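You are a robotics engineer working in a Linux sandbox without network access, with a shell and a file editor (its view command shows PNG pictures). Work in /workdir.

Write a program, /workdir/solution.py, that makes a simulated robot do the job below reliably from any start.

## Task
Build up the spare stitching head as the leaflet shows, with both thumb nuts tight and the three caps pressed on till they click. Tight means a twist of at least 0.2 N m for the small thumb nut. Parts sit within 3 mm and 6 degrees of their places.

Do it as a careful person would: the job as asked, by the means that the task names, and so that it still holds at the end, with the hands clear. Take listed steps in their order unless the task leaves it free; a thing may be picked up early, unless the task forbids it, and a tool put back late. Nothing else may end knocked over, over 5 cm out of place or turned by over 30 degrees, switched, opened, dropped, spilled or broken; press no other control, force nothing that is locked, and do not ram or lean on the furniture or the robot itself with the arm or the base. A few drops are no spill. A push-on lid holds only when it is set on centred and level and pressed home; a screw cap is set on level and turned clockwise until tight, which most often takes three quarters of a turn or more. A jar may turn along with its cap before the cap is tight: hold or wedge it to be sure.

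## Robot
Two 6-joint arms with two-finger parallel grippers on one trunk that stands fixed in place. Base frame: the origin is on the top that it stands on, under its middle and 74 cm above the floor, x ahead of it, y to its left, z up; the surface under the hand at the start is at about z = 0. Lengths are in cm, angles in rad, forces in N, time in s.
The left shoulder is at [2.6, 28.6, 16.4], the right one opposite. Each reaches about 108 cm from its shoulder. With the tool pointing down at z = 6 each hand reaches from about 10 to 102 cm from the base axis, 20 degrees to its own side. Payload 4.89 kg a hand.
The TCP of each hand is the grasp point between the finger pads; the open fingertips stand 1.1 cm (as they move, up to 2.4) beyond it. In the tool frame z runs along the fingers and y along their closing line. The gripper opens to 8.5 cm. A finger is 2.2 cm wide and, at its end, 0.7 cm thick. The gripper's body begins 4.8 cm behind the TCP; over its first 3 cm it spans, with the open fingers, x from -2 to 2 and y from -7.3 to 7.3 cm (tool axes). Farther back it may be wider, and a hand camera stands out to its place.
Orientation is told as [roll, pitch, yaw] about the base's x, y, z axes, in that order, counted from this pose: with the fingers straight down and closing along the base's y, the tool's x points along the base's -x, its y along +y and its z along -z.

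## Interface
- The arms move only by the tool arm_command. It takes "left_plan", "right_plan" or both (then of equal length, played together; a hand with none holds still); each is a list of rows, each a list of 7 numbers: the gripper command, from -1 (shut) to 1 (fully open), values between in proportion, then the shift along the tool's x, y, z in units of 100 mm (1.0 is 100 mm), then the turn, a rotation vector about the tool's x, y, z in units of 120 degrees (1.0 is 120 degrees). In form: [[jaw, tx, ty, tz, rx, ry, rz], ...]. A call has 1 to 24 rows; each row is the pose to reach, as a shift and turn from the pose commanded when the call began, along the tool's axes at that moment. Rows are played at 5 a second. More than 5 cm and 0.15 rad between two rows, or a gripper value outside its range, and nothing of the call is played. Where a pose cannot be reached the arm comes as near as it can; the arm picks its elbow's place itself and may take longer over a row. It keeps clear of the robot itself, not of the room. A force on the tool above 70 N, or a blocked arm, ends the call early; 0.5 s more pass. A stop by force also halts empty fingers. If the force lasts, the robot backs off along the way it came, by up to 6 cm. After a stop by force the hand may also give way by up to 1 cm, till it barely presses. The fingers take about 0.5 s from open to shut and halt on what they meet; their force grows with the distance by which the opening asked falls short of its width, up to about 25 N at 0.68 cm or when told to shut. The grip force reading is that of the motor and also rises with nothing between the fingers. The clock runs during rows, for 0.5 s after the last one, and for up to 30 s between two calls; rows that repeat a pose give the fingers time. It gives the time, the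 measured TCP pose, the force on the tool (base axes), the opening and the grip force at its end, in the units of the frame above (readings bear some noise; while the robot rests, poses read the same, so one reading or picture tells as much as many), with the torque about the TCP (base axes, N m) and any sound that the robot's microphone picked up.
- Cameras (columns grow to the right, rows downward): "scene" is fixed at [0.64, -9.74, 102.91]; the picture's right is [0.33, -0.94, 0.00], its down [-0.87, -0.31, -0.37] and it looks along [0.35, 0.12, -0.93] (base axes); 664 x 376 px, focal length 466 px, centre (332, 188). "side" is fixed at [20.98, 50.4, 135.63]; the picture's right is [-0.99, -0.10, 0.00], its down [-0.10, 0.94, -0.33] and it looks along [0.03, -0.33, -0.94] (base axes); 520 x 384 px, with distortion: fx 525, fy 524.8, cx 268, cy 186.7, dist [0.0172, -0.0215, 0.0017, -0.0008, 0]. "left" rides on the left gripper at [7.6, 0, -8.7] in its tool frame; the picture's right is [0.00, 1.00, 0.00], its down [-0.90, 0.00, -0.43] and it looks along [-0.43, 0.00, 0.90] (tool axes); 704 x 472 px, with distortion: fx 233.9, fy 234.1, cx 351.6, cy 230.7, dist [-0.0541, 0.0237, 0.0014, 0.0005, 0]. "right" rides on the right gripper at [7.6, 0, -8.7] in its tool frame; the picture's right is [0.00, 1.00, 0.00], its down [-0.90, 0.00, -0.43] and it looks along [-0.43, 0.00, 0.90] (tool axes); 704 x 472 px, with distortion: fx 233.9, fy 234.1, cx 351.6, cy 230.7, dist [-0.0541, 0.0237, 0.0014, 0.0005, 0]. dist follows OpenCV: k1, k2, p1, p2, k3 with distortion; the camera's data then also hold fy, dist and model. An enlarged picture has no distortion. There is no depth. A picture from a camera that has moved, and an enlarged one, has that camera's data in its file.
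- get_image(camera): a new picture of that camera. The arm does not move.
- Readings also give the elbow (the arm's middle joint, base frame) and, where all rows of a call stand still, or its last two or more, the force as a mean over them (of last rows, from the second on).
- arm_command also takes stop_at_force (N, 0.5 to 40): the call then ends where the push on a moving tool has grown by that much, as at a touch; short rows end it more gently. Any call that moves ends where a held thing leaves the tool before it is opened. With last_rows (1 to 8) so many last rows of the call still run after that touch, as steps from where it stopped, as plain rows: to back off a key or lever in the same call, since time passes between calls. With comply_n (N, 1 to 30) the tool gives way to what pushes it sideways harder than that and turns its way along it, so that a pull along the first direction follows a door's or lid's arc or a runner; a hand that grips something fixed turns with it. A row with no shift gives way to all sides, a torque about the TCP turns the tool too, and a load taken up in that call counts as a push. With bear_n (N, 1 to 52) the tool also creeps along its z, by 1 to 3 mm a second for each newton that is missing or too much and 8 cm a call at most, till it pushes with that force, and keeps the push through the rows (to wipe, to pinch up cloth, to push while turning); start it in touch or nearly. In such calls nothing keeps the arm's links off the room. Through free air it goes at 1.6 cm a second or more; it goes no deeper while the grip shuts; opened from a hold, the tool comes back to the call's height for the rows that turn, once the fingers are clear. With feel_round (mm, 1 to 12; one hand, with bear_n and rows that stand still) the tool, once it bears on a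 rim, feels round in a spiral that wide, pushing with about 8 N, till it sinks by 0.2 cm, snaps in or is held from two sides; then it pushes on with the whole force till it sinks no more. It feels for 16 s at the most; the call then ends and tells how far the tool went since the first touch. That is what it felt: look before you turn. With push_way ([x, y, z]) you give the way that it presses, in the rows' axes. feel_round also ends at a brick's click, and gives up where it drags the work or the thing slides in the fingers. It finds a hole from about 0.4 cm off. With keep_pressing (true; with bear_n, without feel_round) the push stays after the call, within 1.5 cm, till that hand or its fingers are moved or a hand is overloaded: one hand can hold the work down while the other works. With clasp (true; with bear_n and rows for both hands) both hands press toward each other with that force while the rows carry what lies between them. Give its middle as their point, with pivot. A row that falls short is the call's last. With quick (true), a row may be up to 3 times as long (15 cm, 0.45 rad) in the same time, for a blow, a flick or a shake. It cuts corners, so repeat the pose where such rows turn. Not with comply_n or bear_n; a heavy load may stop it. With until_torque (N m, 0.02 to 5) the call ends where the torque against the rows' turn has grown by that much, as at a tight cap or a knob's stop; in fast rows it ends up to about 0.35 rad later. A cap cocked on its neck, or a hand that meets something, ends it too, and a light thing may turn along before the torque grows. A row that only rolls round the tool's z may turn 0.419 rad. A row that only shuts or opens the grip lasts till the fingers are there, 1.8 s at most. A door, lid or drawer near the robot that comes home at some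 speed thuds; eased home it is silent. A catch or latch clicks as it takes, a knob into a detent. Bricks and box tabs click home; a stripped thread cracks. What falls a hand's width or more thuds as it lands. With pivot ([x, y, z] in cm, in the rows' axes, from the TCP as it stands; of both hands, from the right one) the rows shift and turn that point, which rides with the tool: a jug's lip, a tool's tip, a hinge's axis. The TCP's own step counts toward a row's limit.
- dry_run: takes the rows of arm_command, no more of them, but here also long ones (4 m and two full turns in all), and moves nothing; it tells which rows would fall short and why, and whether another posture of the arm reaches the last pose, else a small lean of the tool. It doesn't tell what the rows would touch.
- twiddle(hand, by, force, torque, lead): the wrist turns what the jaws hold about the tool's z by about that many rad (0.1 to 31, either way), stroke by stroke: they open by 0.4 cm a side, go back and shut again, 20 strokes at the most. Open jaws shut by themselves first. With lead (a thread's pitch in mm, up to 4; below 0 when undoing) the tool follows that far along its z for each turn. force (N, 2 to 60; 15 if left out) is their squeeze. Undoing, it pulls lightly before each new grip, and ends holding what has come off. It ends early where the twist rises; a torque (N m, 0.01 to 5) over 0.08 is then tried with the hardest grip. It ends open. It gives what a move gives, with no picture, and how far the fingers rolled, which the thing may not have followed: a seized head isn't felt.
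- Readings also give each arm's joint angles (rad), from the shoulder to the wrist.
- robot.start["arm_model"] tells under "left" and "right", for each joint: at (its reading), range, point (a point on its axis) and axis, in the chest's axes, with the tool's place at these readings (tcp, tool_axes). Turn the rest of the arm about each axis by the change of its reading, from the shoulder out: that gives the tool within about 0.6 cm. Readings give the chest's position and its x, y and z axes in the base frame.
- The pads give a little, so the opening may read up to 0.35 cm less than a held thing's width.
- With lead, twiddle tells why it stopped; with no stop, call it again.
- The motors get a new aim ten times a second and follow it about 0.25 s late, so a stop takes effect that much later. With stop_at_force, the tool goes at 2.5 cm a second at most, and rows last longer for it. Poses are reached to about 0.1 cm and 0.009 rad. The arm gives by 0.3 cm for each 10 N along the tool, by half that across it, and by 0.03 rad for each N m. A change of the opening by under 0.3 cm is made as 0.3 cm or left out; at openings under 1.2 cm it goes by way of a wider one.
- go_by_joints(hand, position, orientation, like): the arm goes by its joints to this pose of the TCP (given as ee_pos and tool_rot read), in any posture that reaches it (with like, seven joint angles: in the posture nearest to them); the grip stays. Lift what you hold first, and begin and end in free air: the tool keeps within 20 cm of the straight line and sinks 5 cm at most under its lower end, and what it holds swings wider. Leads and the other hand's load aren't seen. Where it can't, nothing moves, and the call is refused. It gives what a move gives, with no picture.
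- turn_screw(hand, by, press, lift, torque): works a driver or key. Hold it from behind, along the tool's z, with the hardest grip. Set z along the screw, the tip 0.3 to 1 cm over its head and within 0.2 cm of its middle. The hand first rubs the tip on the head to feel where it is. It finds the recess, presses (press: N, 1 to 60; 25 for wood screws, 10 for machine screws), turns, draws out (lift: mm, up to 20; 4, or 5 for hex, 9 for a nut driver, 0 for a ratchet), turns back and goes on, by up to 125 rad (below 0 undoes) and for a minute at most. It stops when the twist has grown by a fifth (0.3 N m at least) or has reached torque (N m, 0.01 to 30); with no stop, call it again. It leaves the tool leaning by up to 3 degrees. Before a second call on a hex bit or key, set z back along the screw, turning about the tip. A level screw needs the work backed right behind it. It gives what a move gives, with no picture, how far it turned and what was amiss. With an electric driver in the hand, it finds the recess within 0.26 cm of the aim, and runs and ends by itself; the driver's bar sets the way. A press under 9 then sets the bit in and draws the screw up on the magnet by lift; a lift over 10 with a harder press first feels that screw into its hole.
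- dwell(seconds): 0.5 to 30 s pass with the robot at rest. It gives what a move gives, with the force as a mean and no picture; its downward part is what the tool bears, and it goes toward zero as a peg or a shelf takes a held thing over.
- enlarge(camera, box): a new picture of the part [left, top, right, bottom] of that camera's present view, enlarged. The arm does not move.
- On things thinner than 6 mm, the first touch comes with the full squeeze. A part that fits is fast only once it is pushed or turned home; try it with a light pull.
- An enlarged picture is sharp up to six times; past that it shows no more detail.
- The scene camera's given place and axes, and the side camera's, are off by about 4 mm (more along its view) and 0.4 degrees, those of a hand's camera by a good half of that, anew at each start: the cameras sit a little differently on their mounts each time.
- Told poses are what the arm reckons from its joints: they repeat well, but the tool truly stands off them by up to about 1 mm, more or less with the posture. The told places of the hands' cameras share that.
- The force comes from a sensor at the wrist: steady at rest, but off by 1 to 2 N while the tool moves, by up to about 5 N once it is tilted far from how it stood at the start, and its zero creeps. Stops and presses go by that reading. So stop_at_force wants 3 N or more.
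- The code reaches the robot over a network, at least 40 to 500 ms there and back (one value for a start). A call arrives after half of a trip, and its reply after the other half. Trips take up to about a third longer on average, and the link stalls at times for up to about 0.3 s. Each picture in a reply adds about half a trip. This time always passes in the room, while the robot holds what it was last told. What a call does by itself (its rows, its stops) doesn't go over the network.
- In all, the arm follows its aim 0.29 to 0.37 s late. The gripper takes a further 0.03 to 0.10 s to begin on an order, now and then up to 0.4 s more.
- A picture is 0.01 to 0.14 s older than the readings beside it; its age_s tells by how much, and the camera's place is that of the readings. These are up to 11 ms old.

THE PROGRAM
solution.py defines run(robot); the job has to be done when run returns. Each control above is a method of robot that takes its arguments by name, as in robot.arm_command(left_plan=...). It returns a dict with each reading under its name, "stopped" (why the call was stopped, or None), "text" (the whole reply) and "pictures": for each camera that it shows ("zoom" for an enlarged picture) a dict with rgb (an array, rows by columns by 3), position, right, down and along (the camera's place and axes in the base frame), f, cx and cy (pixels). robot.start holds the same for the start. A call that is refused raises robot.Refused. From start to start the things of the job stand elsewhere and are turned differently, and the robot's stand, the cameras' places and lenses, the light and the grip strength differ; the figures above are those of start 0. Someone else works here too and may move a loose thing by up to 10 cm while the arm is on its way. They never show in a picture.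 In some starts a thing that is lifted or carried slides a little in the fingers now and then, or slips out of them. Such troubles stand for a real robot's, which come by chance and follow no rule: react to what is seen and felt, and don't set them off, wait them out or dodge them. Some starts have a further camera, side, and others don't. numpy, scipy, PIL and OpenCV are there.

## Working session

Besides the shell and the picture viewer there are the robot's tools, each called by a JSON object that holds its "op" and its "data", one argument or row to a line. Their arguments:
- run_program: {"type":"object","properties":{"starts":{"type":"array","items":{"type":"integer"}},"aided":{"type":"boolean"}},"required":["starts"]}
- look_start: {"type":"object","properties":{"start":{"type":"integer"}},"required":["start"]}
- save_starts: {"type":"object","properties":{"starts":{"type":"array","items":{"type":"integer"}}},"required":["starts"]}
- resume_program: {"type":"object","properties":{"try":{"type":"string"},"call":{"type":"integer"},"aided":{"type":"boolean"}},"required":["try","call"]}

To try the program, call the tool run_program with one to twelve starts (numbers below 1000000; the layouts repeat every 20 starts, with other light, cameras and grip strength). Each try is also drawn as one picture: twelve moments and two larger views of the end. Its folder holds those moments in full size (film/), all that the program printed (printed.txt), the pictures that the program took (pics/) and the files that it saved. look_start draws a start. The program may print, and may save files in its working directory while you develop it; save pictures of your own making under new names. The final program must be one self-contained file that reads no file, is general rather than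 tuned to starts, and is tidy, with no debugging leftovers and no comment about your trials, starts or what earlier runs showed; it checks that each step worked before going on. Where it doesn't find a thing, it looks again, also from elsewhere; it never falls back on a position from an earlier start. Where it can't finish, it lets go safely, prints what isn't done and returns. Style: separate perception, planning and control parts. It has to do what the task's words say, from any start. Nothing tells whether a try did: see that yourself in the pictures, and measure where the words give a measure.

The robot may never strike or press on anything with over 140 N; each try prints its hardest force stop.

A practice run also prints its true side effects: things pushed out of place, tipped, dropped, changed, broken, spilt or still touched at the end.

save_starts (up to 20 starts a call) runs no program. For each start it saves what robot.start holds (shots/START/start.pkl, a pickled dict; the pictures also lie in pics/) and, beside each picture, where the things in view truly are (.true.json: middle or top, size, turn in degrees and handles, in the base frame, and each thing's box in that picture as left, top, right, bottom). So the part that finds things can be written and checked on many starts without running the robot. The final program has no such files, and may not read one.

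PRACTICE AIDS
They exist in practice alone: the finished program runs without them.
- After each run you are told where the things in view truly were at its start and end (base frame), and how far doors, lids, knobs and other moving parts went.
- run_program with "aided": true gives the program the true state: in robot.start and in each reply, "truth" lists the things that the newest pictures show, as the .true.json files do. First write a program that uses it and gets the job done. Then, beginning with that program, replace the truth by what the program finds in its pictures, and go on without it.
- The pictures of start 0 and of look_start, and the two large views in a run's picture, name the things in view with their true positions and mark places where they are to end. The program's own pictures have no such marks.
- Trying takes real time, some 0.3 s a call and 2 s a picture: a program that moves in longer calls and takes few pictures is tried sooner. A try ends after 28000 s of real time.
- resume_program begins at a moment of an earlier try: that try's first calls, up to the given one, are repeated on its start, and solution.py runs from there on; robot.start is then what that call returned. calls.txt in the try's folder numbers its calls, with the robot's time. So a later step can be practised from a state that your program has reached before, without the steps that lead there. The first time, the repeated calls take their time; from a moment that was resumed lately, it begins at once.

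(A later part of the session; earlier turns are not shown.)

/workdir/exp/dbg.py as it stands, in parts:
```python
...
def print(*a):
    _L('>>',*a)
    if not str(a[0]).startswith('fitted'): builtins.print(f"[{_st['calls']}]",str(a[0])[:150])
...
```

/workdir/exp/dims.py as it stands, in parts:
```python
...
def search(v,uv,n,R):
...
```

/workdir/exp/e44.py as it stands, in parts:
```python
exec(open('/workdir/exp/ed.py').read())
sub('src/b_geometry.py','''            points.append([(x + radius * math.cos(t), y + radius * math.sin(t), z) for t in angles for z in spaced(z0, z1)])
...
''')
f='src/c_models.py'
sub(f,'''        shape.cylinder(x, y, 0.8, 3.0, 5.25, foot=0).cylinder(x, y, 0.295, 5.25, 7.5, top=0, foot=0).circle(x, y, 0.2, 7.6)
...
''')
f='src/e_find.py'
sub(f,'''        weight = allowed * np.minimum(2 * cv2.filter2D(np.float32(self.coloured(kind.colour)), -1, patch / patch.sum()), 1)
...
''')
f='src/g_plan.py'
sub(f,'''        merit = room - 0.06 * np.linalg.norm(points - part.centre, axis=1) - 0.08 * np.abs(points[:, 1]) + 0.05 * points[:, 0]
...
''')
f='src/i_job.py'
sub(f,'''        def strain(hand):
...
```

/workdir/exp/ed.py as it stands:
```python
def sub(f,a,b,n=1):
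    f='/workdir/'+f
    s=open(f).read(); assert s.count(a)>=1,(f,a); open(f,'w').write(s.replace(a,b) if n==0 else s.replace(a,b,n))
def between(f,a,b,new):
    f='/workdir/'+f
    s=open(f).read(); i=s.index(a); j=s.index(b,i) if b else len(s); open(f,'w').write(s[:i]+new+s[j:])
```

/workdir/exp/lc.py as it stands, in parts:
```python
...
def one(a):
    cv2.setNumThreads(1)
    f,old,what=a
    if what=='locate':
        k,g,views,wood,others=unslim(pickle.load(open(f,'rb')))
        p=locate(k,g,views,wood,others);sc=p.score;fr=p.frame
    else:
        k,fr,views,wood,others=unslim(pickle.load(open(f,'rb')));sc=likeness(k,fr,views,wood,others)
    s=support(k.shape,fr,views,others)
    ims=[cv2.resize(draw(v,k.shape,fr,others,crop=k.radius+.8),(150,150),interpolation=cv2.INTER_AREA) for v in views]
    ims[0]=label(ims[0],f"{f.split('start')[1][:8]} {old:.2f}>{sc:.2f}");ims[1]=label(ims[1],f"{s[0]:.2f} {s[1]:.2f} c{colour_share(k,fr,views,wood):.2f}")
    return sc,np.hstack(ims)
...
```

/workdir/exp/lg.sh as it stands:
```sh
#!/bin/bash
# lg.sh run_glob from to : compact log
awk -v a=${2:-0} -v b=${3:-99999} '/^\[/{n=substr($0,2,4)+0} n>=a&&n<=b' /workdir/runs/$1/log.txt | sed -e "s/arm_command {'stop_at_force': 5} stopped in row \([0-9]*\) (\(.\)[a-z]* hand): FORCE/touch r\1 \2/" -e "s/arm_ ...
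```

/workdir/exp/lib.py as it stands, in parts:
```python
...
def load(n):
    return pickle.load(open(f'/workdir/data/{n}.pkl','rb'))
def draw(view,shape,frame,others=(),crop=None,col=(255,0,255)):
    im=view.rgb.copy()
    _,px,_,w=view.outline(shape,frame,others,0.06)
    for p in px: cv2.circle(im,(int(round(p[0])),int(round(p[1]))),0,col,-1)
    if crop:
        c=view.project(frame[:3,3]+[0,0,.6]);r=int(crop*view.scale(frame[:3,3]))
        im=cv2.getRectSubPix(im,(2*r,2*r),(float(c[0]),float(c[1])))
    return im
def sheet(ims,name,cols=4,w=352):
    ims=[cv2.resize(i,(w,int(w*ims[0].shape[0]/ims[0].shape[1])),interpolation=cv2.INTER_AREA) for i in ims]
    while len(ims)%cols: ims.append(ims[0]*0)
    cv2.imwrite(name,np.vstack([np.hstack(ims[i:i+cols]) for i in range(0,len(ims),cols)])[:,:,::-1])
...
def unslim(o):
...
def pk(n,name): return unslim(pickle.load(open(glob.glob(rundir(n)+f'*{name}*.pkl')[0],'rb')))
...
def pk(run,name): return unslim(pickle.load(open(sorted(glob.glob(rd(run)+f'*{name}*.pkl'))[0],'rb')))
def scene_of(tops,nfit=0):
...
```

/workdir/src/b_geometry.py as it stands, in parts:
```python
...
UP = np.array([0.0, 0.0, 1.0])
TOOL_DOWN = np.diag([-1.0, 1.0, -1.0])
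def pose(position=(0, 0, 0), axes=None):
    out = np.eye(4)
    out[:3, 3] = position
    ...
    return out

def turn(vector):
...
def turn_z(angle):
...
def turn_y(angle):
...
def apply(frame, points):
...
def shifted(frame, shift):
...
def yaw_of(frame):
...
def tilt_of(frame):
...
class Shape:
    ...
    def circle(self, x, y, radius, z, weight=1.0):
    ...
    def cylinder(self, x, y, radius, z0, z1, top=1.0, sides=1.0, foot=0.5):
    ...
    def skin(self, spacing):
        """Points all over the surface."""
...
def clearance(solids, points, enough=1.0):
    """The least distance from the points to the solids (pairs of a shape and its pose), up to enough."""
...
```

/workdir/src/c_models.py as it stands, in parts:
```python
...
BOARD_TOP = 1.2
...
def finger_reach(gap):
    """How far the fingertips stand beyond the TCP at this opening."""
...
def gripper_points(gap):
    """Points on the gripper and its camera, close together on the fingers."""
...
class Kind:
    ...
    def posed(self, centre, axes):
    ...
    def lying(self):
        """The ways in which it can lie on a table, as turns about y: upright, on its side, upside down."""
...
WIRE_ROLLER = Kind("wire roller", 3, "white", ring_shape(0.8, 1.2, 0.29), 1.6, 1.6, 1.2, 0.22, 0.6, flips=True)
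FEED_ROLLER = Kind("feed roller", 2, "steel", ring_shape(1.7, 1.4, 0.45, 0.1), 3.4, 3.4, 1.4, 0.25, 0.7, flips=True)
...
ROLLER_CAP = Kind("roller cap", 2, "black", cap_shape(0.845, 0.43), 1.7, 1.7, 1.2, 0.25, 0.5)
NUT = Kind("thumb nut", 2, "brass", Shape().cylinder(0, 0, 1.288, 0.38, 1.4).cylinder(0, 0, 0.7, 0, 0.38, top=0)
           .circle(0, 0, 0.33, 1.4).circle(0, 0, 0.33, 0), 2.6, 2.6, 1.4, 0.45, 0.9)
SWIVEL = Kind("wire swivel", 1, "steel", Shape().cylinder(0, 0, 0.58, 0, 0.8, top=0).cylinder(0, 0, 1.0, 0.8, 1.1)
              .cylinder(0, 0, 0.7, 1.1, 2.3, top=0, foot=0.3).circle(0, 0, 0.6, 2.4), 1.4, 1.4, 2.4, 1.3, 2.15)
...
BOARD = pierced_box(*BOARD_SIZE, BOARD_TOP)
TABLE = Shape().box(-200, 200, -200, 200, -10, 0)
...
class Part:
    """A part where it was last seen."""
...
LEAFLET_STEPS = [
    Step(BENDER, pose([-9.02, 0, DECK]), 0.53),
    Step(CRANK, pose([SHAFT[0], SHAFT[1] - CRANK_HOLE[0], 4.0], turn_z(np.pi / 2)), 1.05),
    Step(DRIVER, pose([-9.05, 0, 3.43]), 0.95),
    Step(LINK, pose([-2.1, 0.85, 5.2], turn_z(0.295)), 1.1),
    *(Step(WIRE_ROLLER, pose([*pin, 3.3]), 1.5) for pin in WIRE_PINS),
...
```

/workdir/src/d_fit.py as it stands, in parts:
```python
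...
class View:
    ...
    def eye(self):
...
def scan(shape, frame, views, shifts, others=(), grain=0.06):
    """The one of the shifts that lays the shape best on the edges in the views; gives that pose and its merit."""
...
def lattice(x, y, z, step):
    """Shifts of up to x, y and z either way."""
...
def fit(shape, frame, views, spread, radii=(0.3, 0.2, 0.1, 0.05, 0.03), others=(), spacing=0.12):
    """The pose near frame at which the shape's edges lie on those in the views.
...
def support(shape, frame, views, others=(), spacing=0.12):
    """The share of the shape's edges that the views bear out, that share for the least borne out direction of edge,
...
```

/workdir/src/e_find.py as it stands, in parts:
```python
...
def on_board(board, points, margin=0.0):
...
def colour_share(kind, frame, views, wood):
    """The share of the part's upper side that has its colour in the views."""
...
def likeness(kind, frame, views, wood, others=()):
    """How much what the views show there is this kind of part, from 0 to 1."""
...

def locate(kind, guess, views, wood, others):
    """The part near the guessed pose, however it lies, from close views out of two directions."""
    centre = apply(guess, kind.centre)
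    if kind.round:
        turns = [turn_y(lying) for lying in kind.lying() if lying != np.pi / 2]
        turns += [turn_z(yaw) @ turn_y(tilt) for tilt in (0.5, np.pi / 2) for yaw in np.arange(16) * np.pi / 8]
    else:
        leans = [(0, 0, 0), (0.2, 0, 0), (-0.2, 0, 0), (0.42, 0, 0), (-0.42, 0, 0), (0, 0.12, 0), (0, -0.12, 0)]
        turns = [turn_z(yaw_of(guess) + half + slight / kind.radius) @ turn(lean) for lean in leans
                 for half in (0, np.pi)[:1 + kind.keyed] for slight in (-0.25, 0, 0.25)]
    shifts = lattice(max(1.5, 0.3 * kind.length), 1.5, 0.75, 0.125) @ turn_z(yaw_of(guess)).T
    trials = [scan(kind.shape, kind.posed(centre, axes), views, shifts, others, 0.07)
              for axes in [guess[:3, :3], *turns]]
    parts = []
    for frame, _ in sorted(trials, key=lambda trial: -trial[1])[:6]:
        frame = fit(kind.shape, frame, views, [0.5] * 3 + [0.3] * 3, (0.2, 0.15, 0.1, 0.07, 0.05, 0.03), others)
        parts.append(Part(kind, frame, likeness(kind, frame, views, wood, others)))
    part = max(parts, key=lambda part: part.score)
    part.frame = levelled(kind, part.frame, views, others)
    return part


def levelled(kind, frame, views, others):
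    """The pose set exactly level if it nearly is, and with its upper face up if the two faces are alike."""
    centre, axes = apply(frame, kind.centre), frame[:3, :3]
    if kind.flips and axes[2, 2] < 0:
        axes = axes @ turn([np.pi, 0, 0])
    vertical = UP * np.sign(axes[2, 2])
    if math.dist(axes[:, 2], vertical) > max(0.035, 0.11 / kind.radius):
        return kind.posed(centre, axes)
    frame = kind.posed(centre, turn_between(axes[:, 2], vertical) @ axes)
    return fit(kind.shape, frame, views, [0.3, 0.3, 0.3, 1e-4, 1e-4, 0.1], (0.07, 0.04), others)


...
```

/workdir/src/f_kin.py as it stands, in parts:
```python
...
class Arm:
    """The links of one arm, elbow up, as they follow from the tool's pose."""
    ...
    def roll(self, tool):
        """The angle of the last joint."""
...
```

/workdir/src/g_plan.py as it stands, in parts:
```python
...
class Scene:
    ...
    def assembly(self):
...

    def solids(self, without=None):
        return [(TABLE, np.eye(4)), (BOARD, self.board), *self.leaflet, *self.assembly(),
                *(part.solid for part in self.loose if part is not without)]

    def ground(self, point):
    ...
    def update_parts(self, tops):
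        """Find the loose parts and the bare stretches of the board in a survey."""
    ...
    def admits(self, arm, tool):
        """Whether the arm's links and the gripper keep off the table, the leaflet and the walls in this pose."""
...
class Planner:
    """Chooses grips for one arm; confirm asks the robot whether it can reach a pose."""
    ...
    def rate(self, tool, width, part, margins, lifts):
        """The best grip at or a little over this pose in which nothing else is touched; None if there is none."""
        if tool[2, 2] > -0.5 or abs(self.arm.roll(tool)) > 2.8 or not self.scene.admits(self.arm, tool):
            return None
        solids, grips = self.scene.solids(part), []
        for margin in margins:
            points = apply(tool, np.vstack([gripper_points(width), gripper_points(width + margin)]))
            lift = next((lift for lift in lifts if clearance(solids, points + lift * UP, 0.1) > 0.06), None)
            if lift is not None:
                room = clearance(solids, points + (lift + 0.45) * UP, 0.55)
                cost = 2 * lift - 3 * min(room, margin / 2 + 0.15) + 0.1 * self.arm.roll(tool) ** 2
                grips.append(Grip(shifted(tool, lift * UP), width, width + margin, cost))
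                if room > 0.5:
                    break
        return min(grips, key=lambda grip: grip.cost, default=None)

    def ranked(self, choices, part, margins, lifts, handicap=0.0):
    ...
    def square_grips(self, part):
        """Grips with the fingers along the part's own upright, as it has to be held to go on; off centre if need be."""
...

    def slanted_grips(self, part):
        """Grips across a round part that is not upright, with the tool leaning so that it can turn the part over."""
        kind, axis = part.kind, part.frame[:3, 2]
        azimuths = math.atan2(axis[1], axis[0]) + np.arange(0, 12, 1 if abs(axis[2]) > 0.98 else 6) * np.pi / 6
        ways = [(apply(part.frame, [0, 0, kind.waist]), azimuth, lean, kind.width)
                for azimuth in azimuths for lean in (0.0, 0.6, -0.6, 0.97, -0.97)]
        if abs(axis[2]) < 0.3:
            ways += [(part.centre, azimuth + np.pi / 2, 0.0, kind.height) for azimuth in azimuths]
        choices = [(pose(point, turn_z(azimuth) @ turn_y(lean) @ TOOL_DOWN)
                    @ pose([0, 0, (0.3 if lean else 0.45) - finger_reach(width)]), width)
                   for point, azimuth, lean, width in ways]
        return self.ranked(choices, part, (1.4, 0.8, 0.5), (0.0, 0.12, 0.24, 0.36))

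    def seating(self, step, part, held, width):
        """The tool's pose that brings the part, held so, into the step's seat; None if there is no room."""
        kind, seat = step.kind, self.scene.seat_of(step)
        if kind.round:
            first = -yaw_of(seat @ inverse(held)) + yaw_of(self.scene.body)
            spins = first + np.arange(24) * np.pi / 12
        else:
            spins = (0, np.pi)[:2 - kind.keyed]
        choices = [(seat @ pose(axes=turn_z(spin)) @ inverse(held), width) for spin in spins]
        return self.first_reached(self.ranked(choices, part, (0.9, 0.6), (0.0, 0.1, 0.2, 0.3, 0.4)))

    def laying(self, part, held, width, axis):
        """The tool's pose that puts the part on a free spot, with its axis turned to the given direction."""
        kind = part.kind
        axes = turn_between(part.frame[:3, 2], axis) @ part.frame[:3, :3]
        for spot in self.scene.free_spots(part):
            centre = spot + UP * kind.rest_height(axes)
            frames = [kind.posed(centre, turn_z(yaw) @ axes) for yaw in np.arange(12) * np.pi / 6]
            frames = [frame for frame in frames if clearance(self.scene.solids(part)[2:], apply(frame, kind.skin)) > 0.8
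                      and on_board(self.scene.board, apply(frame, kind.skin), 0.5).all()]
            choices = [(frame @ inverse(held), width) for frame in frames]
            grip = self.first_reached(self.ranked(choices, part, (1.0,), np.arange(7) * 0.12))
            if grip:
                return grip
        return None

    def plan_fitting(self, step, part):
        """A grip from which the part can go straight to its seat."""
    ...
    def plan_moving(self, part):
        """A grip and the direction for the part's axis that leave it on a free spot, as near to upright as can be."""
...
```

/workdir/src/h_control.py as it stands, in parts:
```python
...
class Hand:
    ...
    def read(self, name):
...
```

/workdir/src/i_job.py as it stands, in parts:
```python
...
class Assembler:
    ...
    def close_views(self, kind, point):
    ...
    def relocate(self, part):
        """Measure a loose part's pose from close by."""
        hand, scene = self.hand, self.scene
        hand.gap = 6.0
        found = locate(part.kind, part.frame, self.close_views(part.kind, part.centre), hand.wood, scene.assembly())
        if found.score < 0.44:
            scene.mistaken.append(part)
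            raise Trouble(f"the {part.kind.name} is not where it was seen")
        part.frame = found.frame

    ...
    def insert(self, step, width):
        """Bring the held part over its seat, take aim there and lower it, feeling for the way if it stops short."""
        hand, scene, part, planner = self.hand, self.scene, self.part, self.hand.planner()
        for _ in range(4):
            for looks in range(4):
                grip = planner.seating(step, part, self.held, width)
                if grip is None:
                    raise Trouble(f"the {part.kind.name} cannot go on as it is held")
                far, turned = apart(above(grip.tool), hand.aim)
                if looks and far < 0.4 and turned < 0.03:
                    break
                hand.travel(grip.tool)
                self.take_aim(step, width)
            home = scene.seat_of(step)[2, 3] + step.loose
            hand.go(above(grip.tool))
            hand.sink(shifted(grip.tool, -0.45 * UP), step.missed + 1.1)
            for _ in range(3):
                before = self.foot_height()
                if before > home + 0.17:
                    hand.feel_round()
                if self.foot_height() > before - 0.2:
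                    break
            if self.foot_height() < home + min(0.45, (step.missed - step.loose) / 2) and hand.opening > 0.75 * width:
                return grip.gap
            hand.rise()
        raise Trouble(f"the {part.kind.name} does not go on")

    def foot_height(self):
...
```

View /workdir/v/a.png

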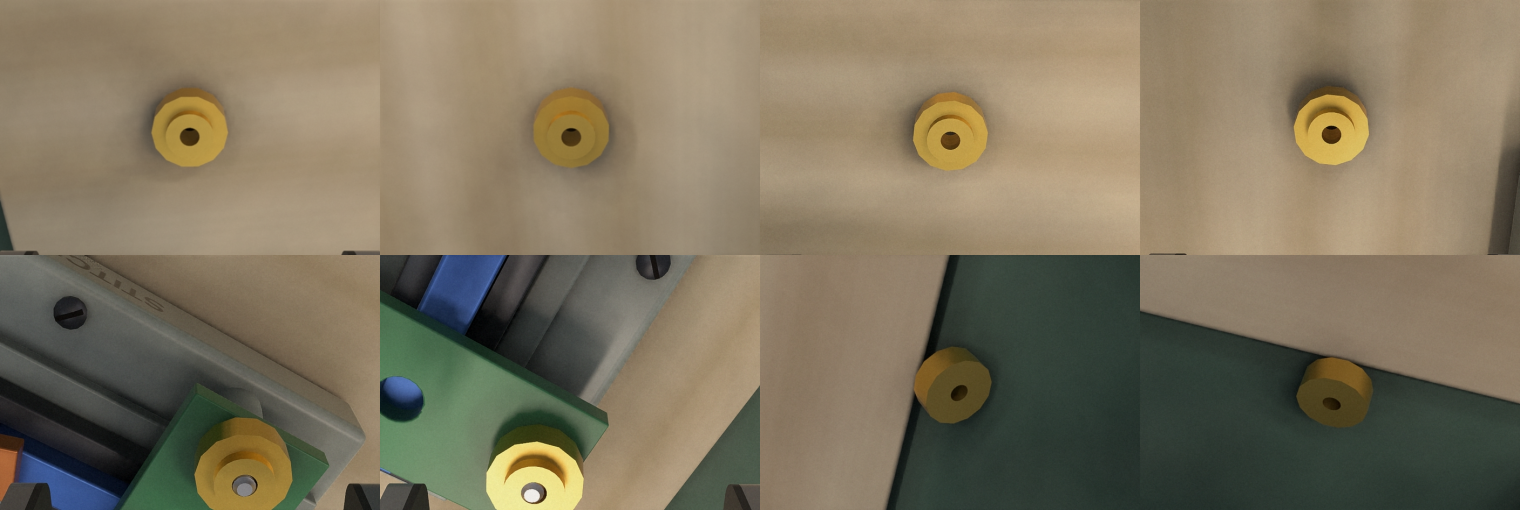

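View /workdir/runs/021_start203/film.png

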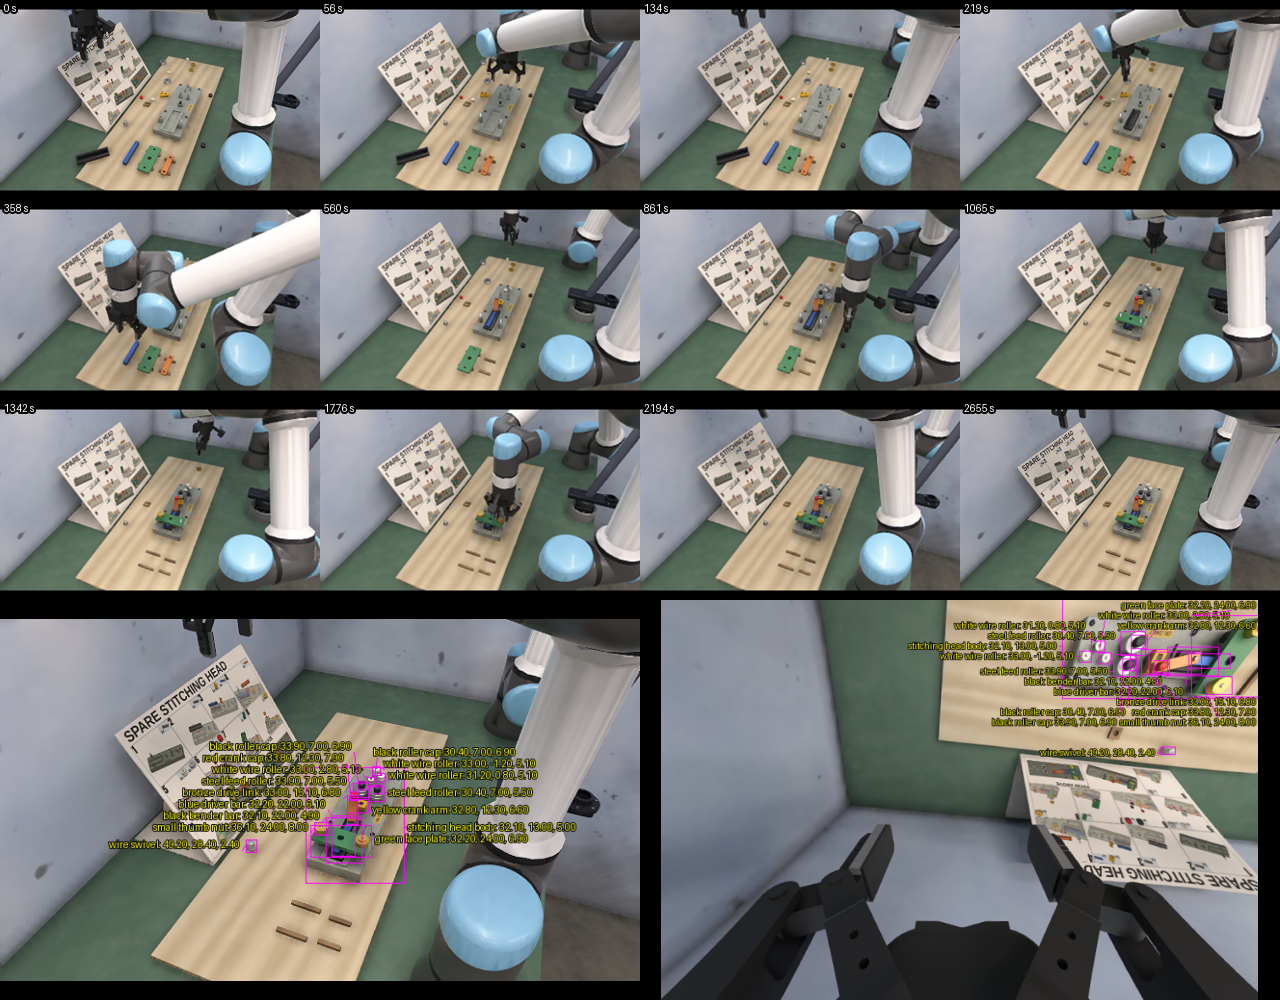

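```bash
cd /workdir; export OMP_NUM_THREADS=1; ls runs/021_start215/*.pkl | tail -12 | tr '\n' ' '; cat > exp/p1.py <<'EOF'
exec(open('/workdir/exp/lib.py').read())
start=pickle.load(open('/workdir/shots/15/start.pkl','rb'))
tops=pk('021_start215','0681_survey')[0]
s=scene_of(tops,14);s.update_parts(tops)
k,g,views,wood,others=pk('021_start215','0689_locate')
p=next(p for p in s.loose if p.kind is NUT);p.frame=locate(k,g,views,wood,others).frame
print(p.centre,p.frame[:3,2],s.board[:3,3],np.degrees(yaw_of(s.board)),'pen',clearance(s.solids(p),apply(p.frame,NUT.skin)))
for side in('left','right'):
    pl=Planner(s,Arm(start,side),lambda t:True)
    print(side,len(pl.square_grips(p)),len(pl.slanted_grips(p)))
    axis=p.frame[:3,2];az=math.atan2(axis[1],axis[0])
    for a in (az,az+np.pi):
        for lean in (0,.3,-.3,.6,-.6):
            t=pose(apply(p.frame,[0,0,.9]),turn_z(a)@turn_y(lean)@TOOL_DOWN)@pose([0,0,(0.3 if lean else .45)-finger_reach(2.6)])
            pts=apply(t,gripper_points(3.4))
            print('  ',round(a,2),lean,'roll',round(pl.arm.roll(t),2),s.admits(pl.arm,t),[round(clearance([so],pts),2) for so in s.solids(p)[:3]],[round(clearance(s.solids(p),pts+l*UP),2) for l in (.12,.24,.36)])
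EOF
python3 exp/p1.py; grep -h -B0 "inserted" runs/0[12]*/log.txt | wc -l; python3 - <<'EOF'
import glob,re,collections,numpy as np
np.set_printoptions(precision=2,suppress=True)
D=collections.defaultdict(list)
for f in glob.glob('/workdir/runs/01[78]_*/log.txt')+glob.glob('/workdir/runs/021_*/log.txt'):
    for l in open(f):
        m=re.search(r'inserted \[(.*)\]',l)
        if m: z=float(m[1].split()[2])
        m=re.search(r'inspect (.*) \[',l)
        if m: D[m[1]].append(z)
for k,v in D.items(): print(k,len(v),np.percentile(v,[0,5,50,95,100]))
EOF
```

```text
runs/021_start215/0746_locate.pkl runs/021_start215/0769_setting.pkl runs/021_start215/0769_survey.pkl runs/021_start215/0777_locate.pkl runs/021_start215/0790_locate.pkl runs/021_start215/0813_setting.pkl runs/021_start215/0813_survey.pkl runs/021_start215/0821_locate.pkl runs/021_start215/0834_locate.pkl runs/021_start215/0857_setting.pkl runs/021_start215/0857_survey.pkl runs/021_start215/0865_locate.pkl [ 54.19 -11.05   0.91] [ 0.5  -0.12  0.86] [36.97 12.95  0.  ] 0.0 pen -0.05120347478511156
left 0 0
   -0.24 0 roll 0.4 True [np.float64(0.69), np.float64(-0.34), 1.0] [np.float64(-0.34), np.float64(-0.27), np.float64(-0.15)]
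   -0.24 0.3 roll 0.35 True [np.float64(0.53), np.float64(-0.02), 1.0] [np.float64(-0.01), np.float64(0.11), np.float64(0.23)]
   -0.24 -0.3 roll 0.43 True [np.float64(0.53), np.float64(-0.32), 1.0] [np.float64(-0.22), np.float64(-0.22), np.float64(-0.22)]
   -0.24 0.6 roll 0.28 False [np.float64(0.26), np.float64(0.1), 1.0] [np.float64(0.22), np.float64(0.34), np.float64(0.4)]
   -0.24 -0.6 roll 0.43 True [np.float64(0.26), np.float64(-0.36), 1.0] [np.float64(-0.24), np.float64(-0.21), np.float64(-0.21)]
   2.9 0 roll -2.74 True [np.float64(0.69), np.float64(-0.34), 1.0] [np.float64(-0.34), np.float64(-0.27), np.float64(-0.15)]
   2.9 0.3 roll -2.71 True [np.float64(0.53), np.float64(-0.32), 1.0] [np.float64(-0.22), np.float64(-0.22), np.float64(-0.22)]
   2.9 -0.3 roll -2.79 True [np.float64(0.53), np.float64(-0.02), 1.0] [np.float64(-0.01), np.float64(0.11), np.float64(0.23)]
   2.9 0.6 roll -2.71 True [np.float64(0.26), np.float64(-0.36), 1.0] [np.float64(-0.24), np.float64(-0.21), np.float64(-0.21)]
   2.9 -0.6 roll -2.86 False [np.float64(0.26), np.float64(0.1), 1.0] [np.float64(0.22), np.float64(0.34), np.float64(0.4)]
right 0 0
   -0.24 0 roll 0.58 True [np.float64(0.69), np.float64(-0.34), 1.0] [np.float64(-0.34), np.float64(-0.27), np.float64(-0.15)]
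   -0.24 0.3 roll 0.49 True [np.float64(0.53), np.float64(-0.02), 1.0] [np.float64(-0.01), np.float64(0.11), np.float64(0.23)]
   -0.24 -0.3 roll 0.64 True [np.float64(0.53), np.float64(-0.32), 1.0] [np.float64(-0.22), np.float64(-0.22), np.float64(-0.22)]
   -0.24 0.6 roll 0.38 False [np.float64(0.26), np.float64(0.1), 1.0] [np.float64(0.22), np.float64(0.34), np.float64(0.4)]
   -0.24 -0.6 roll 0.66 True [np.float64(0.26), np.float64(-0.36), 1.0] [np.float64(-0.24), np.float64(-0.21), np.float64(-0.21)]
   2.9 0 roll -2.57 True [np.float64(0.69), np.float64(-0.34), 1.0] [np.float64(-0.34), np.float64(-0.27), np.float64(-0.15)]
   2.9 0.3 roll -2.5 True [np.float64(0.53), np.float64(-0.32), 1.0] [np.float64(-0.22), np.float64(-0.22), np.float64(-0.22)]
   2.9 -0.3 roll -2.65 True [np.float64(0.53), np.float64(-0.02), 1.0] [np.float64(-0.01), np.float64(0.11), np.float64(0.23)]
   2.9 0.6 roll -2.48 True [np.float64(0.26), np.float64(-0.36), 1.0] [np.float64(-0.24), np.float64(-0.21), np.float64(-0.21)]
   2.9 -0.6 roll -2.76 False [np.float64(0.26), np.float64(0.1), 1.0] [np.float64(0.22), np.float64(0.34), np.float64(0.4)]
821
bender bar 29 [-0.38 -0.25 -0.15  0.09  0.21]
crank arm 26 [-0.26 -0.15 -0.07 -0.02  0.03]
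driver bar 26 [-0.1  -0.07  0.    0.11  0.14]
drive link 26 [-0.09 -0.07 -0.02  0.03  0.03]
wire roller 76 [-0.06 -0.03 -0.    0.05  0.1 ]
feed roller 49 [-0.04 -0.03  0.    0.05  0.08]
roller cap 47 [0.08 0.14 0.2  0.31 0.32]
crank cap 23 [0.01 0.13 0.21 0.29 0.3 ]
face plate 23 [-0.06 -0.05 -0.01  0.03  0.07]
thumb nut 43 [0.55 0.56 0.61 0.69 0.7 ]
wire swivel 20 [-0.04 -0.03  0.11  0.2   0.21]
```

```bash
cd /workdir; python3 - <<'EOF'
import glob,re
for f in sorted(glob.glob('/workdir/runs/01[678]_*/log.txt')+glob.glob('/workdir/runs/021_*/log.txt')):
    L=open(f).read().splitlines()
    for i,l in enumerate(L):
        if '>>' in l and ('left the' in l or 'did not close' in l or 'met something' in l or 'sit in' in l):
            a=[x for x in L[:i] if 'locate' in x][-1];b=[x for x in L[i:] if 'locate' in x][:1]
            g=lambda x:re.sub(r'moved \[.*?\]| +',' ',x[16:])
            print(f.split('start')[1][:3],l[:6],re.search(r'row \d+|did not close|met something|sit in|left the',l)[0],'|',g(a),'->',g(b[0]) if b else '')
EOF
W=300 exp/lg.sh 021_start200 278 330 | grep -v "dry "
```

```text
103 [ 564] did not close |  crank cap [50.83 11.16 1.84]   tilt 0 score 0.84 ->  crank cap [45.72 8.57 1.79]   tilt 0 score 0.82
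216 [ 252] did not close |  wire roller [38.38 -2.01 1.83]   tilt 0 score 0.82 ->  wire roller [ 35.35 -10.04 1.79]   tilt 0 score 0.89
202 [ 519] row 5 |  face plate [33.65 40. 2.26]   tilt 0 score 0.88 ->  face plate [33.65 39.96 2.31]   tilt 0 score 0.81
211 [ 377] row 7 |  feed roller [ 36.68 -12.65 1.91]   tilt 0 score 0.69 ->  feed roller [ 36.44 -12.76 1.96]   tilt 0 score 0.9
220 [ 423] row 5 |  feed roller [ 48.92 -22.61 1.56]   tilt 36 score 0.83 ->  feed roller [ 4.01 -25.98 1.61]   tilt 88 score 0.04
220 [ 534] row 5 |  feed roller [40.26 -9.68 1.96]   tilt 0 score 0.83 ->  feed roller [40.35 -9.77 1.87]   tilt 0 score 0.86
220 [ 841] row 7 |  thumb nut [ 41.99 -29.33 1.9 ]   tilt 0 score 0.82 ->  thumb nut [ 42.04 -29.21 1.92]   tilt 0 score 0.87
200 [ 290] met something |  wire roller [ 49.78 -26.2 0.83]   tilt 90 score 0.78 ->  wire roller [ 49.91 -26.23 0.87]   tilt 89 score 0.84
203 [ 152] row 5 |  driver bar [40.63 39.96 2.07]   tilt 0 score 0.75 ->  driver bar [40.49 39.99 2.2 ]   tilt 0 score 0.64
203 [ 376] row 6 |  feed roller [44.3 -4.71 1.92]   tilt 0 score 0.91 ->  feed roller [40.88 -1.09 1.95]   tilt 0 score 0.88
203 [ 648] row 7 |  thumb nut [ 36.47 -18.85 1.98]   tilt 0 score 0.84 ->  thumb nut [ 37.01 -24.13 1.89]   tilt 0 score 0.9
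203 [ 732] sit in |  thumb nut [ 32.88 -21.54 1.54]   tilt 0 score 0.71 ->  thumb nut [44.44 -3.29 1.5 ]   tilt 0 score 0.8
212 [ 196] row 7 |  drive link [27.15 39.96 2.24]   tilt 0 score 0.8 ->  drive link [27.18 40. 2.22]   tilt 0 score 0.87
212 [ 378] row 5 |  feed roller [42.5 13.45 1.87]   tilt 0 score 0.91 ->  feed roller [40.93 12.32 1.91]   tilt 0 score 0.91
212 [ 580] row 5 |  roller cap [ 26.21 -15.71 1.8 ]   tilt 0 score 0.84 ->  roller cap [25.8 -8. 1.77]   tilt 0 score 0.81
215 [ 294] did not close |  wire roller [ 48.75 -22.72 1.8 ]   tilt 0 score 0.91 ->  wire roller [ 47.56 -16.68 1.78]   tilt 0 score 0.93
217 [ 304] did not close |  wire roller [ 39.23 -27.49 1.78]   tilt 0 score 0.93 ->  wire roller [ 43.67 -19.93 1.86]   tilt 0 score 0.94
218 [ 107] did not close |  crank arm [37.07 6.02 1.85]   tilt 0 score 0.82 ->  crank arm [40.61 11.27 1.79]   tilt 0 score 0.84
218 [ 437] row 7 |  roller cap [18.21 -1.47 1.82]   tilt 0 score 0.88 ->  roller cap [17.83 -1.83 1.73]   tilt 0 score 0.79
[ 285] locate wire roller [ 49.78 -26.2 0.83] moved [-0.12 -0.03 0.03] tilt 90 score 0.78
[ 290] touch r23 l
[ 290] >> the fingers met something on the way to the wire roller; looking again
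[ 316] setting [32.03 8.08] [27.07 8.05 1.2 ] 0.8
[ 316] survey body [27.07 8.05 1.2 ] -90 leaf [(array([49.78, 7.17]), array([-23.17, 17.78]))] 
crank cap 35.9,-2.6 0.96 t3; face plate 28.4,35.1 0.82 t3; feed roller 42.4,-6.0 0.88 t6; feed roller 48.3,-22.6 0.65 t88; roller cap 20.7,-10.3 0.94 t5; roller cap 15.1,-26.5 0.82 t1; swivel's holder 41.6,9.1 0.77 t2; thumb nut 42.0,-29.3 0.92 t1; thumb nut 36.5,-18.9 0.84 t3; wire roller 50.0,-26.
[ 324] locate wire roller [ 49.91 -26.23 0.87] moved [-0.06 -0.04 0.02] tilt 89 score 0.84
```

```bash
cd /workdir; export OMP_NUM_THREADS=1; cat > exp/e45.py <<'EOF'
exec(open('/workdir/exp/ed.py').read())
f='src/e_find.py'
between(f,'def locate(','def levelled(','''def locate(kind, guess, views, wood, others, floor):
    """The part near the guessed pose, however it lies on the floor's solids, from close views out of two directions."""
    plain = [guess[:3, :3]]
    if kind.round:
        plain += [turn_y(lying) for lying in kind.lying() if lying != np.pi / 2]
        tilts = (0.5, np.pi / 2) if kind.flips else (0.5, np.pi / 2, np.pi - 0.5)
        turns = [turn_z(yaw) @ turn_y(tilt) for tilt in tilts for yaw in np.arange(16) * np.pi / 8]
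    else:
        leans = [(0, 0, 0), (0.2, 0, 0), (-0.2, 0, 0), (0.42, 0, 0), (-0.42, 0, 0), (0, 0.12, 0), (0, -0.12, 0)]
        turns = [turn_z(yaw_of(guess) + half + slight / kind.radius) @ turn(lean) for lean in leans
                 for half in (0, np.pi)[:1 + kind.keyed] for slight in (-0.25, 0, 0.25)]
    centre = apply(guess, kind.centre)
    shifts = lattice(max(1.5, 0.3 * kind.length), 1.5, 0.75, 0.125) @ turn_z(yaw_of(guess)).T
    trials = [scan(kind.shape, kind.posed(centre, axes), views, shifts, others, 0.07) for axes in plain + turns]
    parts = []
    for frame, _ in trials[:len(plain)] + sorted(trials[len(plain):], key=lambda trial: -trial[1])[:5]:
        frame = fit(kind.shape, frame, views, [0.5] * 3 + [0.3] * 3, (0.2, 0.15, 0.1, 0.07, 0.05, 0.03), others)
        sunk = -clearance(floor, apply(frame, kind.skin))
        plausible = 1.0 - np.clip(2 * (sunk - 0.15), 0.0, 0.5)
        parts.append(Part(kind, frame, plausible * likeness(kind, frame, views, wood, others)))
    part = max(parts, key=lambda part: part.score)
    part.frame = levelled(kind, part.frame, views, others)
    return part


''')
f='src/g_plan.py'
sub(f,'''    def solids(self, without=None):
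        return [(TABLE, np.eye(4)), (BOARD, self.board), *self.leaflet, *self.assembly(),
                *(part.solid for part in self.loose if part is not without)]
''','''    def floor(self):
        return [(TABLE, np.eye(4)), (BOARD, self.board)]

    def things(self, without):
        return [*self.leaflet, *self.assembly(), *(part.solid for part in self.loose if part is not without)]
''')
sub(f,'solids, grips = self.scene.solids(part), []','solids, grips = self.scene.floor() + self.scene.things(part), []')
sub(f,'clearance(self.scene.solids(part)[2:], apply','clearance(self.scene.things(part), apply')
between(f,'    def slanted_grips(','    def seating(','''    def slanted_grips(self, part):
        """Grips across a round part that is not upright, with the tool leaning so that it can turn the part over."""
        kind, axis, grips = part.kind, part.frame[:3, 2], []
        azimuths = math.atan2(axis[1], axis[0]) + np.arange(0, 12, 1 if abs(axis[2]) > 0.98 else 6) * np.pi / 6
        ways = [(apply(part.frame, [0, 0, kind.waist]), azimuth, lean, kind.width)
                for azimuth in azimuths for lean in (0.0, 0.3, -0.3, 0.6, -0.6, 0.97, -0.97)]
        if abs(axis[2]) < 0.3:
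            ways += [(part.centre, azimuth + np.pi / 2, lean, kind.height)
                     for azimuth in azimuths for lean in (0.0, 0.3, -0.3)]
        for aside in (0.0, 0.35, 0.7):
            choices = [(pose(point, turn_z(azimuth) @ turn_y(lean) @ TOOL_DOWN)
                        @ pose([x, 0, (0.3 if lean else 0.45) - finger_reach(width)]), width)
                       for point, azimuth, lean, width in ways for x in {aside, -aside}]
            grips += self.ranked(choices, part, (1.4, 0.8, 0.5), (0.0, 0.12, 0.24, 0.36), 1.5 * aside)
            if sum(grip.cost < -0.9 for grip in grips) > len(ways) / 4:
                break
        return grips

''')
f='src/i_job.py'
sub(f,'''        found = locate(part.kind, part.frame, self.close_views(part.kind, part.centre), hand.wood, scene.assembly())
''','''        views = self.close_views(part.kind, part.centre)
        found = locate(part.kind, part.frame, views, hand.wood, scene.assembly(), scene.floor())
''')
sub(f,'''            if self.foot_height() < home + min(0.45, (step.missed - step.loose) / 2) and hand.opening > 0.75 * width:
                return grip.gap
''','''            part.frame, proud = hand.pose @ self.held, self.foot_height() - home
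            if -0.6 < proud < min(0.45, (step.missed - step.loose) / 2) and hand.opening > 0.75 * width:
                return grip.gap
''')
f='src/c_models.py'
sub(f,'''.cylinder(0, 0, 0.7, 0, 0.38, top=0)
           .circle(0, 0, 0.33, 1.4).circle(0, 0, 0.33, 0), ''','''.cylinder(0, 0, 0.7, 0, 0.38, top=0)
           .circle(0, 0, 0.33, 1.4, 2.0).circle(0, 0, 0.33, 0, 2.0), ''')
sub('exp/lc.py','''k,g,views,wood,others=unslim(pickle.load(open(f,'rb')))
        p=locate(k,g,views,wood,others)''','''k,g,views,wood,others=unslim(pickle.load(open(f,'rb')))[:5]
        p=locate(k,g,views,wood,others,floor_of(f))''')
open('/workdir/exp/lib.py','a').write('''
def floor_of(f):
    import re,os
    x,y=map(float,re.search(r'setting \\[(.*?)\\]',open(os.path.dirname(f)+'/log.txt').read())[1].split())
    return [(TABLE,np.eye(4)),(BOARD,pose([x,y,0]))]
''')
EOF
python3 exp/e45.py; ./mk.sh exp/dbg.py; cat > exp/lr.py <<'EOF'
exec(open('/workdir/exp/lib.py').read())
import re,os
from multiprocessing import Pool
def one(a):
    f,old,otilt,osc=a
    cv2.setNumThreads(1)
    k,g,views,wood,others=unslim(pickle.load(open(f,'rb')))[:5]
    if not k.round: return None
    fl=floor_of(f);p=locate(k,g,views,wood,others,fl)
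    d=np.linalg.norm(p.centre-old);t=np.degrees(tilt_of(p.frame));sunk=-clearance(fl,apply(p.frame,k.skin))
    return (f"{f.split('start')[1][:8]} {k.name} {osc}->{p.score:.2f} d{d:.2f} tilt {otilt}->{t:.0f} sunk {sunk:.2f}" if max(osc,p.score)>.42 and (d>.12 or abs(t-otilt)>8 or sunk>.13 or p.score<.55) else ''),sunk
jobs=[]
for d in sorted(glob.glob('/workdir/runs/'+sys.argv[1])):
    for l in open(d+'/log.txt'):
        m=re.match(r'\[ *(\d+)\] +locate.*?\[(.*?)\].*tilt (\d+) score ([\d.]+)',l)
        if m: jobs.append((f'{d}/{int(m[1]):04d}_locate.pkl',np.array(m[2].split(),float),int(m[3]),float(m[4])))
with Pool(2) as p: r=list(filter(None,p.map(one,jobs)))
print(len(r));print('\n'.join(x[0] for x in r if x[0]))
EOF
time python3 exp/lr.py '021_*'
```

```text
157
200/0439 feed roller 0.43->0.43 d0.00 tilt 30->30 sunk -0.07
203/0720 thumb nut 0.71->0.70 d0.41 tilt 0->180 sunk -0.05
203/0771 thumb nut 0.8->0.73 d0.40 tilt 0->180 sunk 0.00
real	2m21.959s
user	4m9.265s
sys	0m12.247s
```

```bash
cd /workdir; export OMP_NUM_THREADS=1; cat > exp/stress.py <<'EOF'
exec(open('/workdir/exp/lib.py').read())
from multiprocessing import Pool
import collections
start=pickle.load(open('/workdir/shots/15/start.pkl','rb'))
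tops=pk('021_start215','0681_survey')[0]
s=scene_of(tops,14);s.update_parts(tops);s.loose=[]
full=dict(s.fitted)
arms={side:Arm(start,side) for side in('left','right')}
def settle(k,axes,xy):
    f=k.posed(np.array([*xy,4.0]),axes);pts=apply(f,k.shape.skin(0.1))
    g=np.where(on_board(s.board,pts),BOARD_TOP,0.0)
    return shifted(f,-(pts[:,2]-g).min()*UP)
def one(seed):
    cv2.setNumThreads(1)
    r=np.random.default_rng(seed)
    k=[WIRE_ROLLER,FEED_ROLLER,ROLLER_CAP,NUT,SWIVEL][r.integers(5)]
    n=next(i for i,st in enumerate(LEAFLET_STEPS) if st.kind is k);st=LEAFLET_STEPS[n]
    s.fitted={a:a.seat for a in LEAFLET_STEPS[:n]}
    edge=['front','rear','rearleaf','right'][r.integers(4)]
    bx,by=s.board[:2,3]
    p,out={'front':((bx-16,r.uniform(-25,30)),(-1,0)),'rear':((bx+16,r.uniform(-27,-5)),(1,0)),'rearleaf':((bx+16,r.uniform(0,35)),(1,0)),'right':((r.uniform(24,50),by-42),(0,-1))}[edge]
    out=np.array([*out,0.]);p=np.array([*p,0.]);mode=['flat','down','side','lean','leandown'][r.integers(5)]
    if edge=='rearleaf': out=-out;p=p+out*r.uniform(0,1.5)
    if mode.startswith('lean'):
        if k.width<2 or edge=='rearleaf': return None
        ang=math.asin(min(1,1.2/(k.width*r.uniform(.6,.95))));axes=turn(np.cross(UP,out)*ang)@turn_y(np.pi*(mode=='leandown'))
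        best=None
        for d in np.arange(-1,3,.05):
            f=settle(k,axes,(p+out*d)[:2])
            if apply(f,k.skin)[:,2].min()<0.03: break
    else:
        axes=turn_z(r.uniform(0,7))@turn_y({'flat':0,'down':np.pi,'side':np.pi/2}[mode])
        ext=((k.skin-k.centre)@axes.T@-out).max()
        f=settle(k,axes,(p+out*(ext+0.03+r.uniform(0,1)**2))[:2])
    if k.flips and f[2,2]<-.1: f=k.posed(apply(f,k.centre),f[:3,:3]@turn([np.pi,0,0]))
    part=Part(k,f);s.loose=[part];t=time.process_time();res='NONE'
    for side in arms:
        pl=Planner(s,arms[side],lambda t:True)
        try:
            if pl.plan_fitting(st,part): res='fit'
            else: res='move%.0f'%pl.plan_moving(part)[1][2]
            break
        except OutOfReach: pass
    return k.name,edge,mode,res,time.process_time()-t,part.centre,f[:3,2],seed
with Pool(2) as p: R=list(filter(None,p.map(one,range(int(sys.argv[1])),4)))
print(len(R),collections.Counter(x[3] for x in R),'time',np.percentile([x[4] for x in R],[50,90,100]))
for x in sorted((x for x in R if x[3]=='NONE'),key=lambda x:x[:3]): print(*x[:3],*x[5:])
EOF
time python3 exp/stress.py 500
cat > exp/v1.py <<'EOF'
exec(open('/workdir/exp/lib.py').read())
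k,g,views,wood,others=pk('021_start200','0439_locate')
p=locate(k,g,views,wood,others,floor_of('/workdir/runs/021_start200/x'))
print(p.score,support(k.shape,p.frame,views,others),colour_share(k,p.frame,views,wood))
sheet([draw(v,k.shape,p.frame,others) for v in views],'v/a.png',2,600)
EOF
python3 exp/v1.py
```

```text
Still running in the background as job /tmp/bash_jobs.1000/3ebcb82f7f53 (pid 5009).
```

View /workdir/v/a.png

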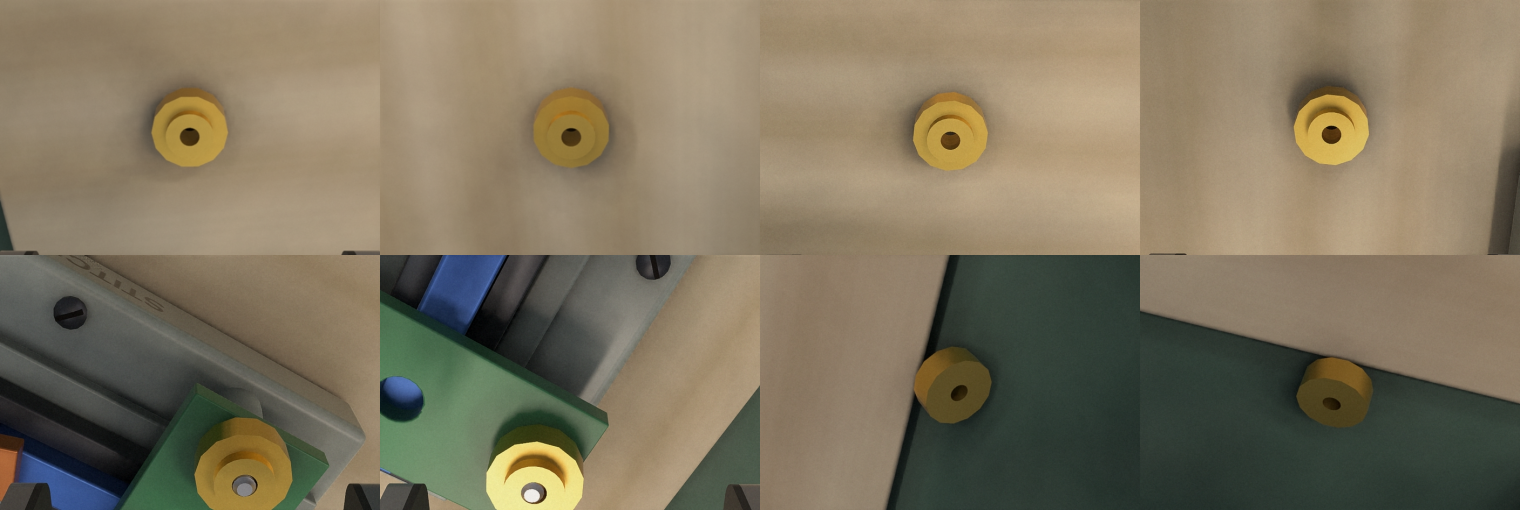

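```bash
cat /tmp/bash_jobs.1000/3ebcb82f7f53/std*; ps aux | grep stress | head
```

```text
agent     5240  0.0  0.0   4320  2664 ?        S    04:07   0:00 grep stress
```

```bash
kill -- -$(cat /tmp/bash_jobs.1000/3ebcb82f7f53/pid); cd /workdir; export OMP_NUM_THREADS=1; sed -i 's/^import collections/import collections;cv2.setNumThreads(0)/; /^    cv2.setNumThreads(1)/d' exp/stress.py
cat > exp/v1.py <<'EOF'
exec(open('/workdir/exp/lib.py').read())
k,g,views,wood,others=pk('021_start200','0439_locate')
p=locate(k,g,views,wood,others,floor_of('/workdir/runs/021_start200/x'))
print(p.score,support(k.shape,p.frame,views,others),colour_share(k,p.frame,views,wood))
sheet([draw(v,k.shape,p.frame,others) for v in views],'v/a.png',2,600)
EOF
python3 exp/v1.py; time timeout 500 python3 exp/stress.py 300
```

```text
0.43295347832041586 (np.float64(0.4561551679891092), np.float64(0.40975178865171985), np.float64(34.76421119060125)) 0.7592592592592593
221 Counter({'fit': 83, 'move0': 49, 'move-1': 33, 'move1': 28, 'move-0': 23, 'NONE': 5}) time [0.94 5.12 7.07]
roller cap front side [19.96 -5.47  0.84] [0.88 0.48 0.  ] 241
roller cap right down [ 43.67 -29.92   0.57] [-0. -0. -1.] 119
wire roller front side [20.02  2.46  0.8 ] [0.88 0.47 0.  ] 11
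wire roller front side [19.98  3.5   0.8 ] [-0.37  0.93  0.  ] 65
wire swivel right side [ 32.36 -30.28   1.  ] [0.83 0.56 0.  ] 197
real	3m18.604s
user	6m22.644s
sys	0m0.200s
```

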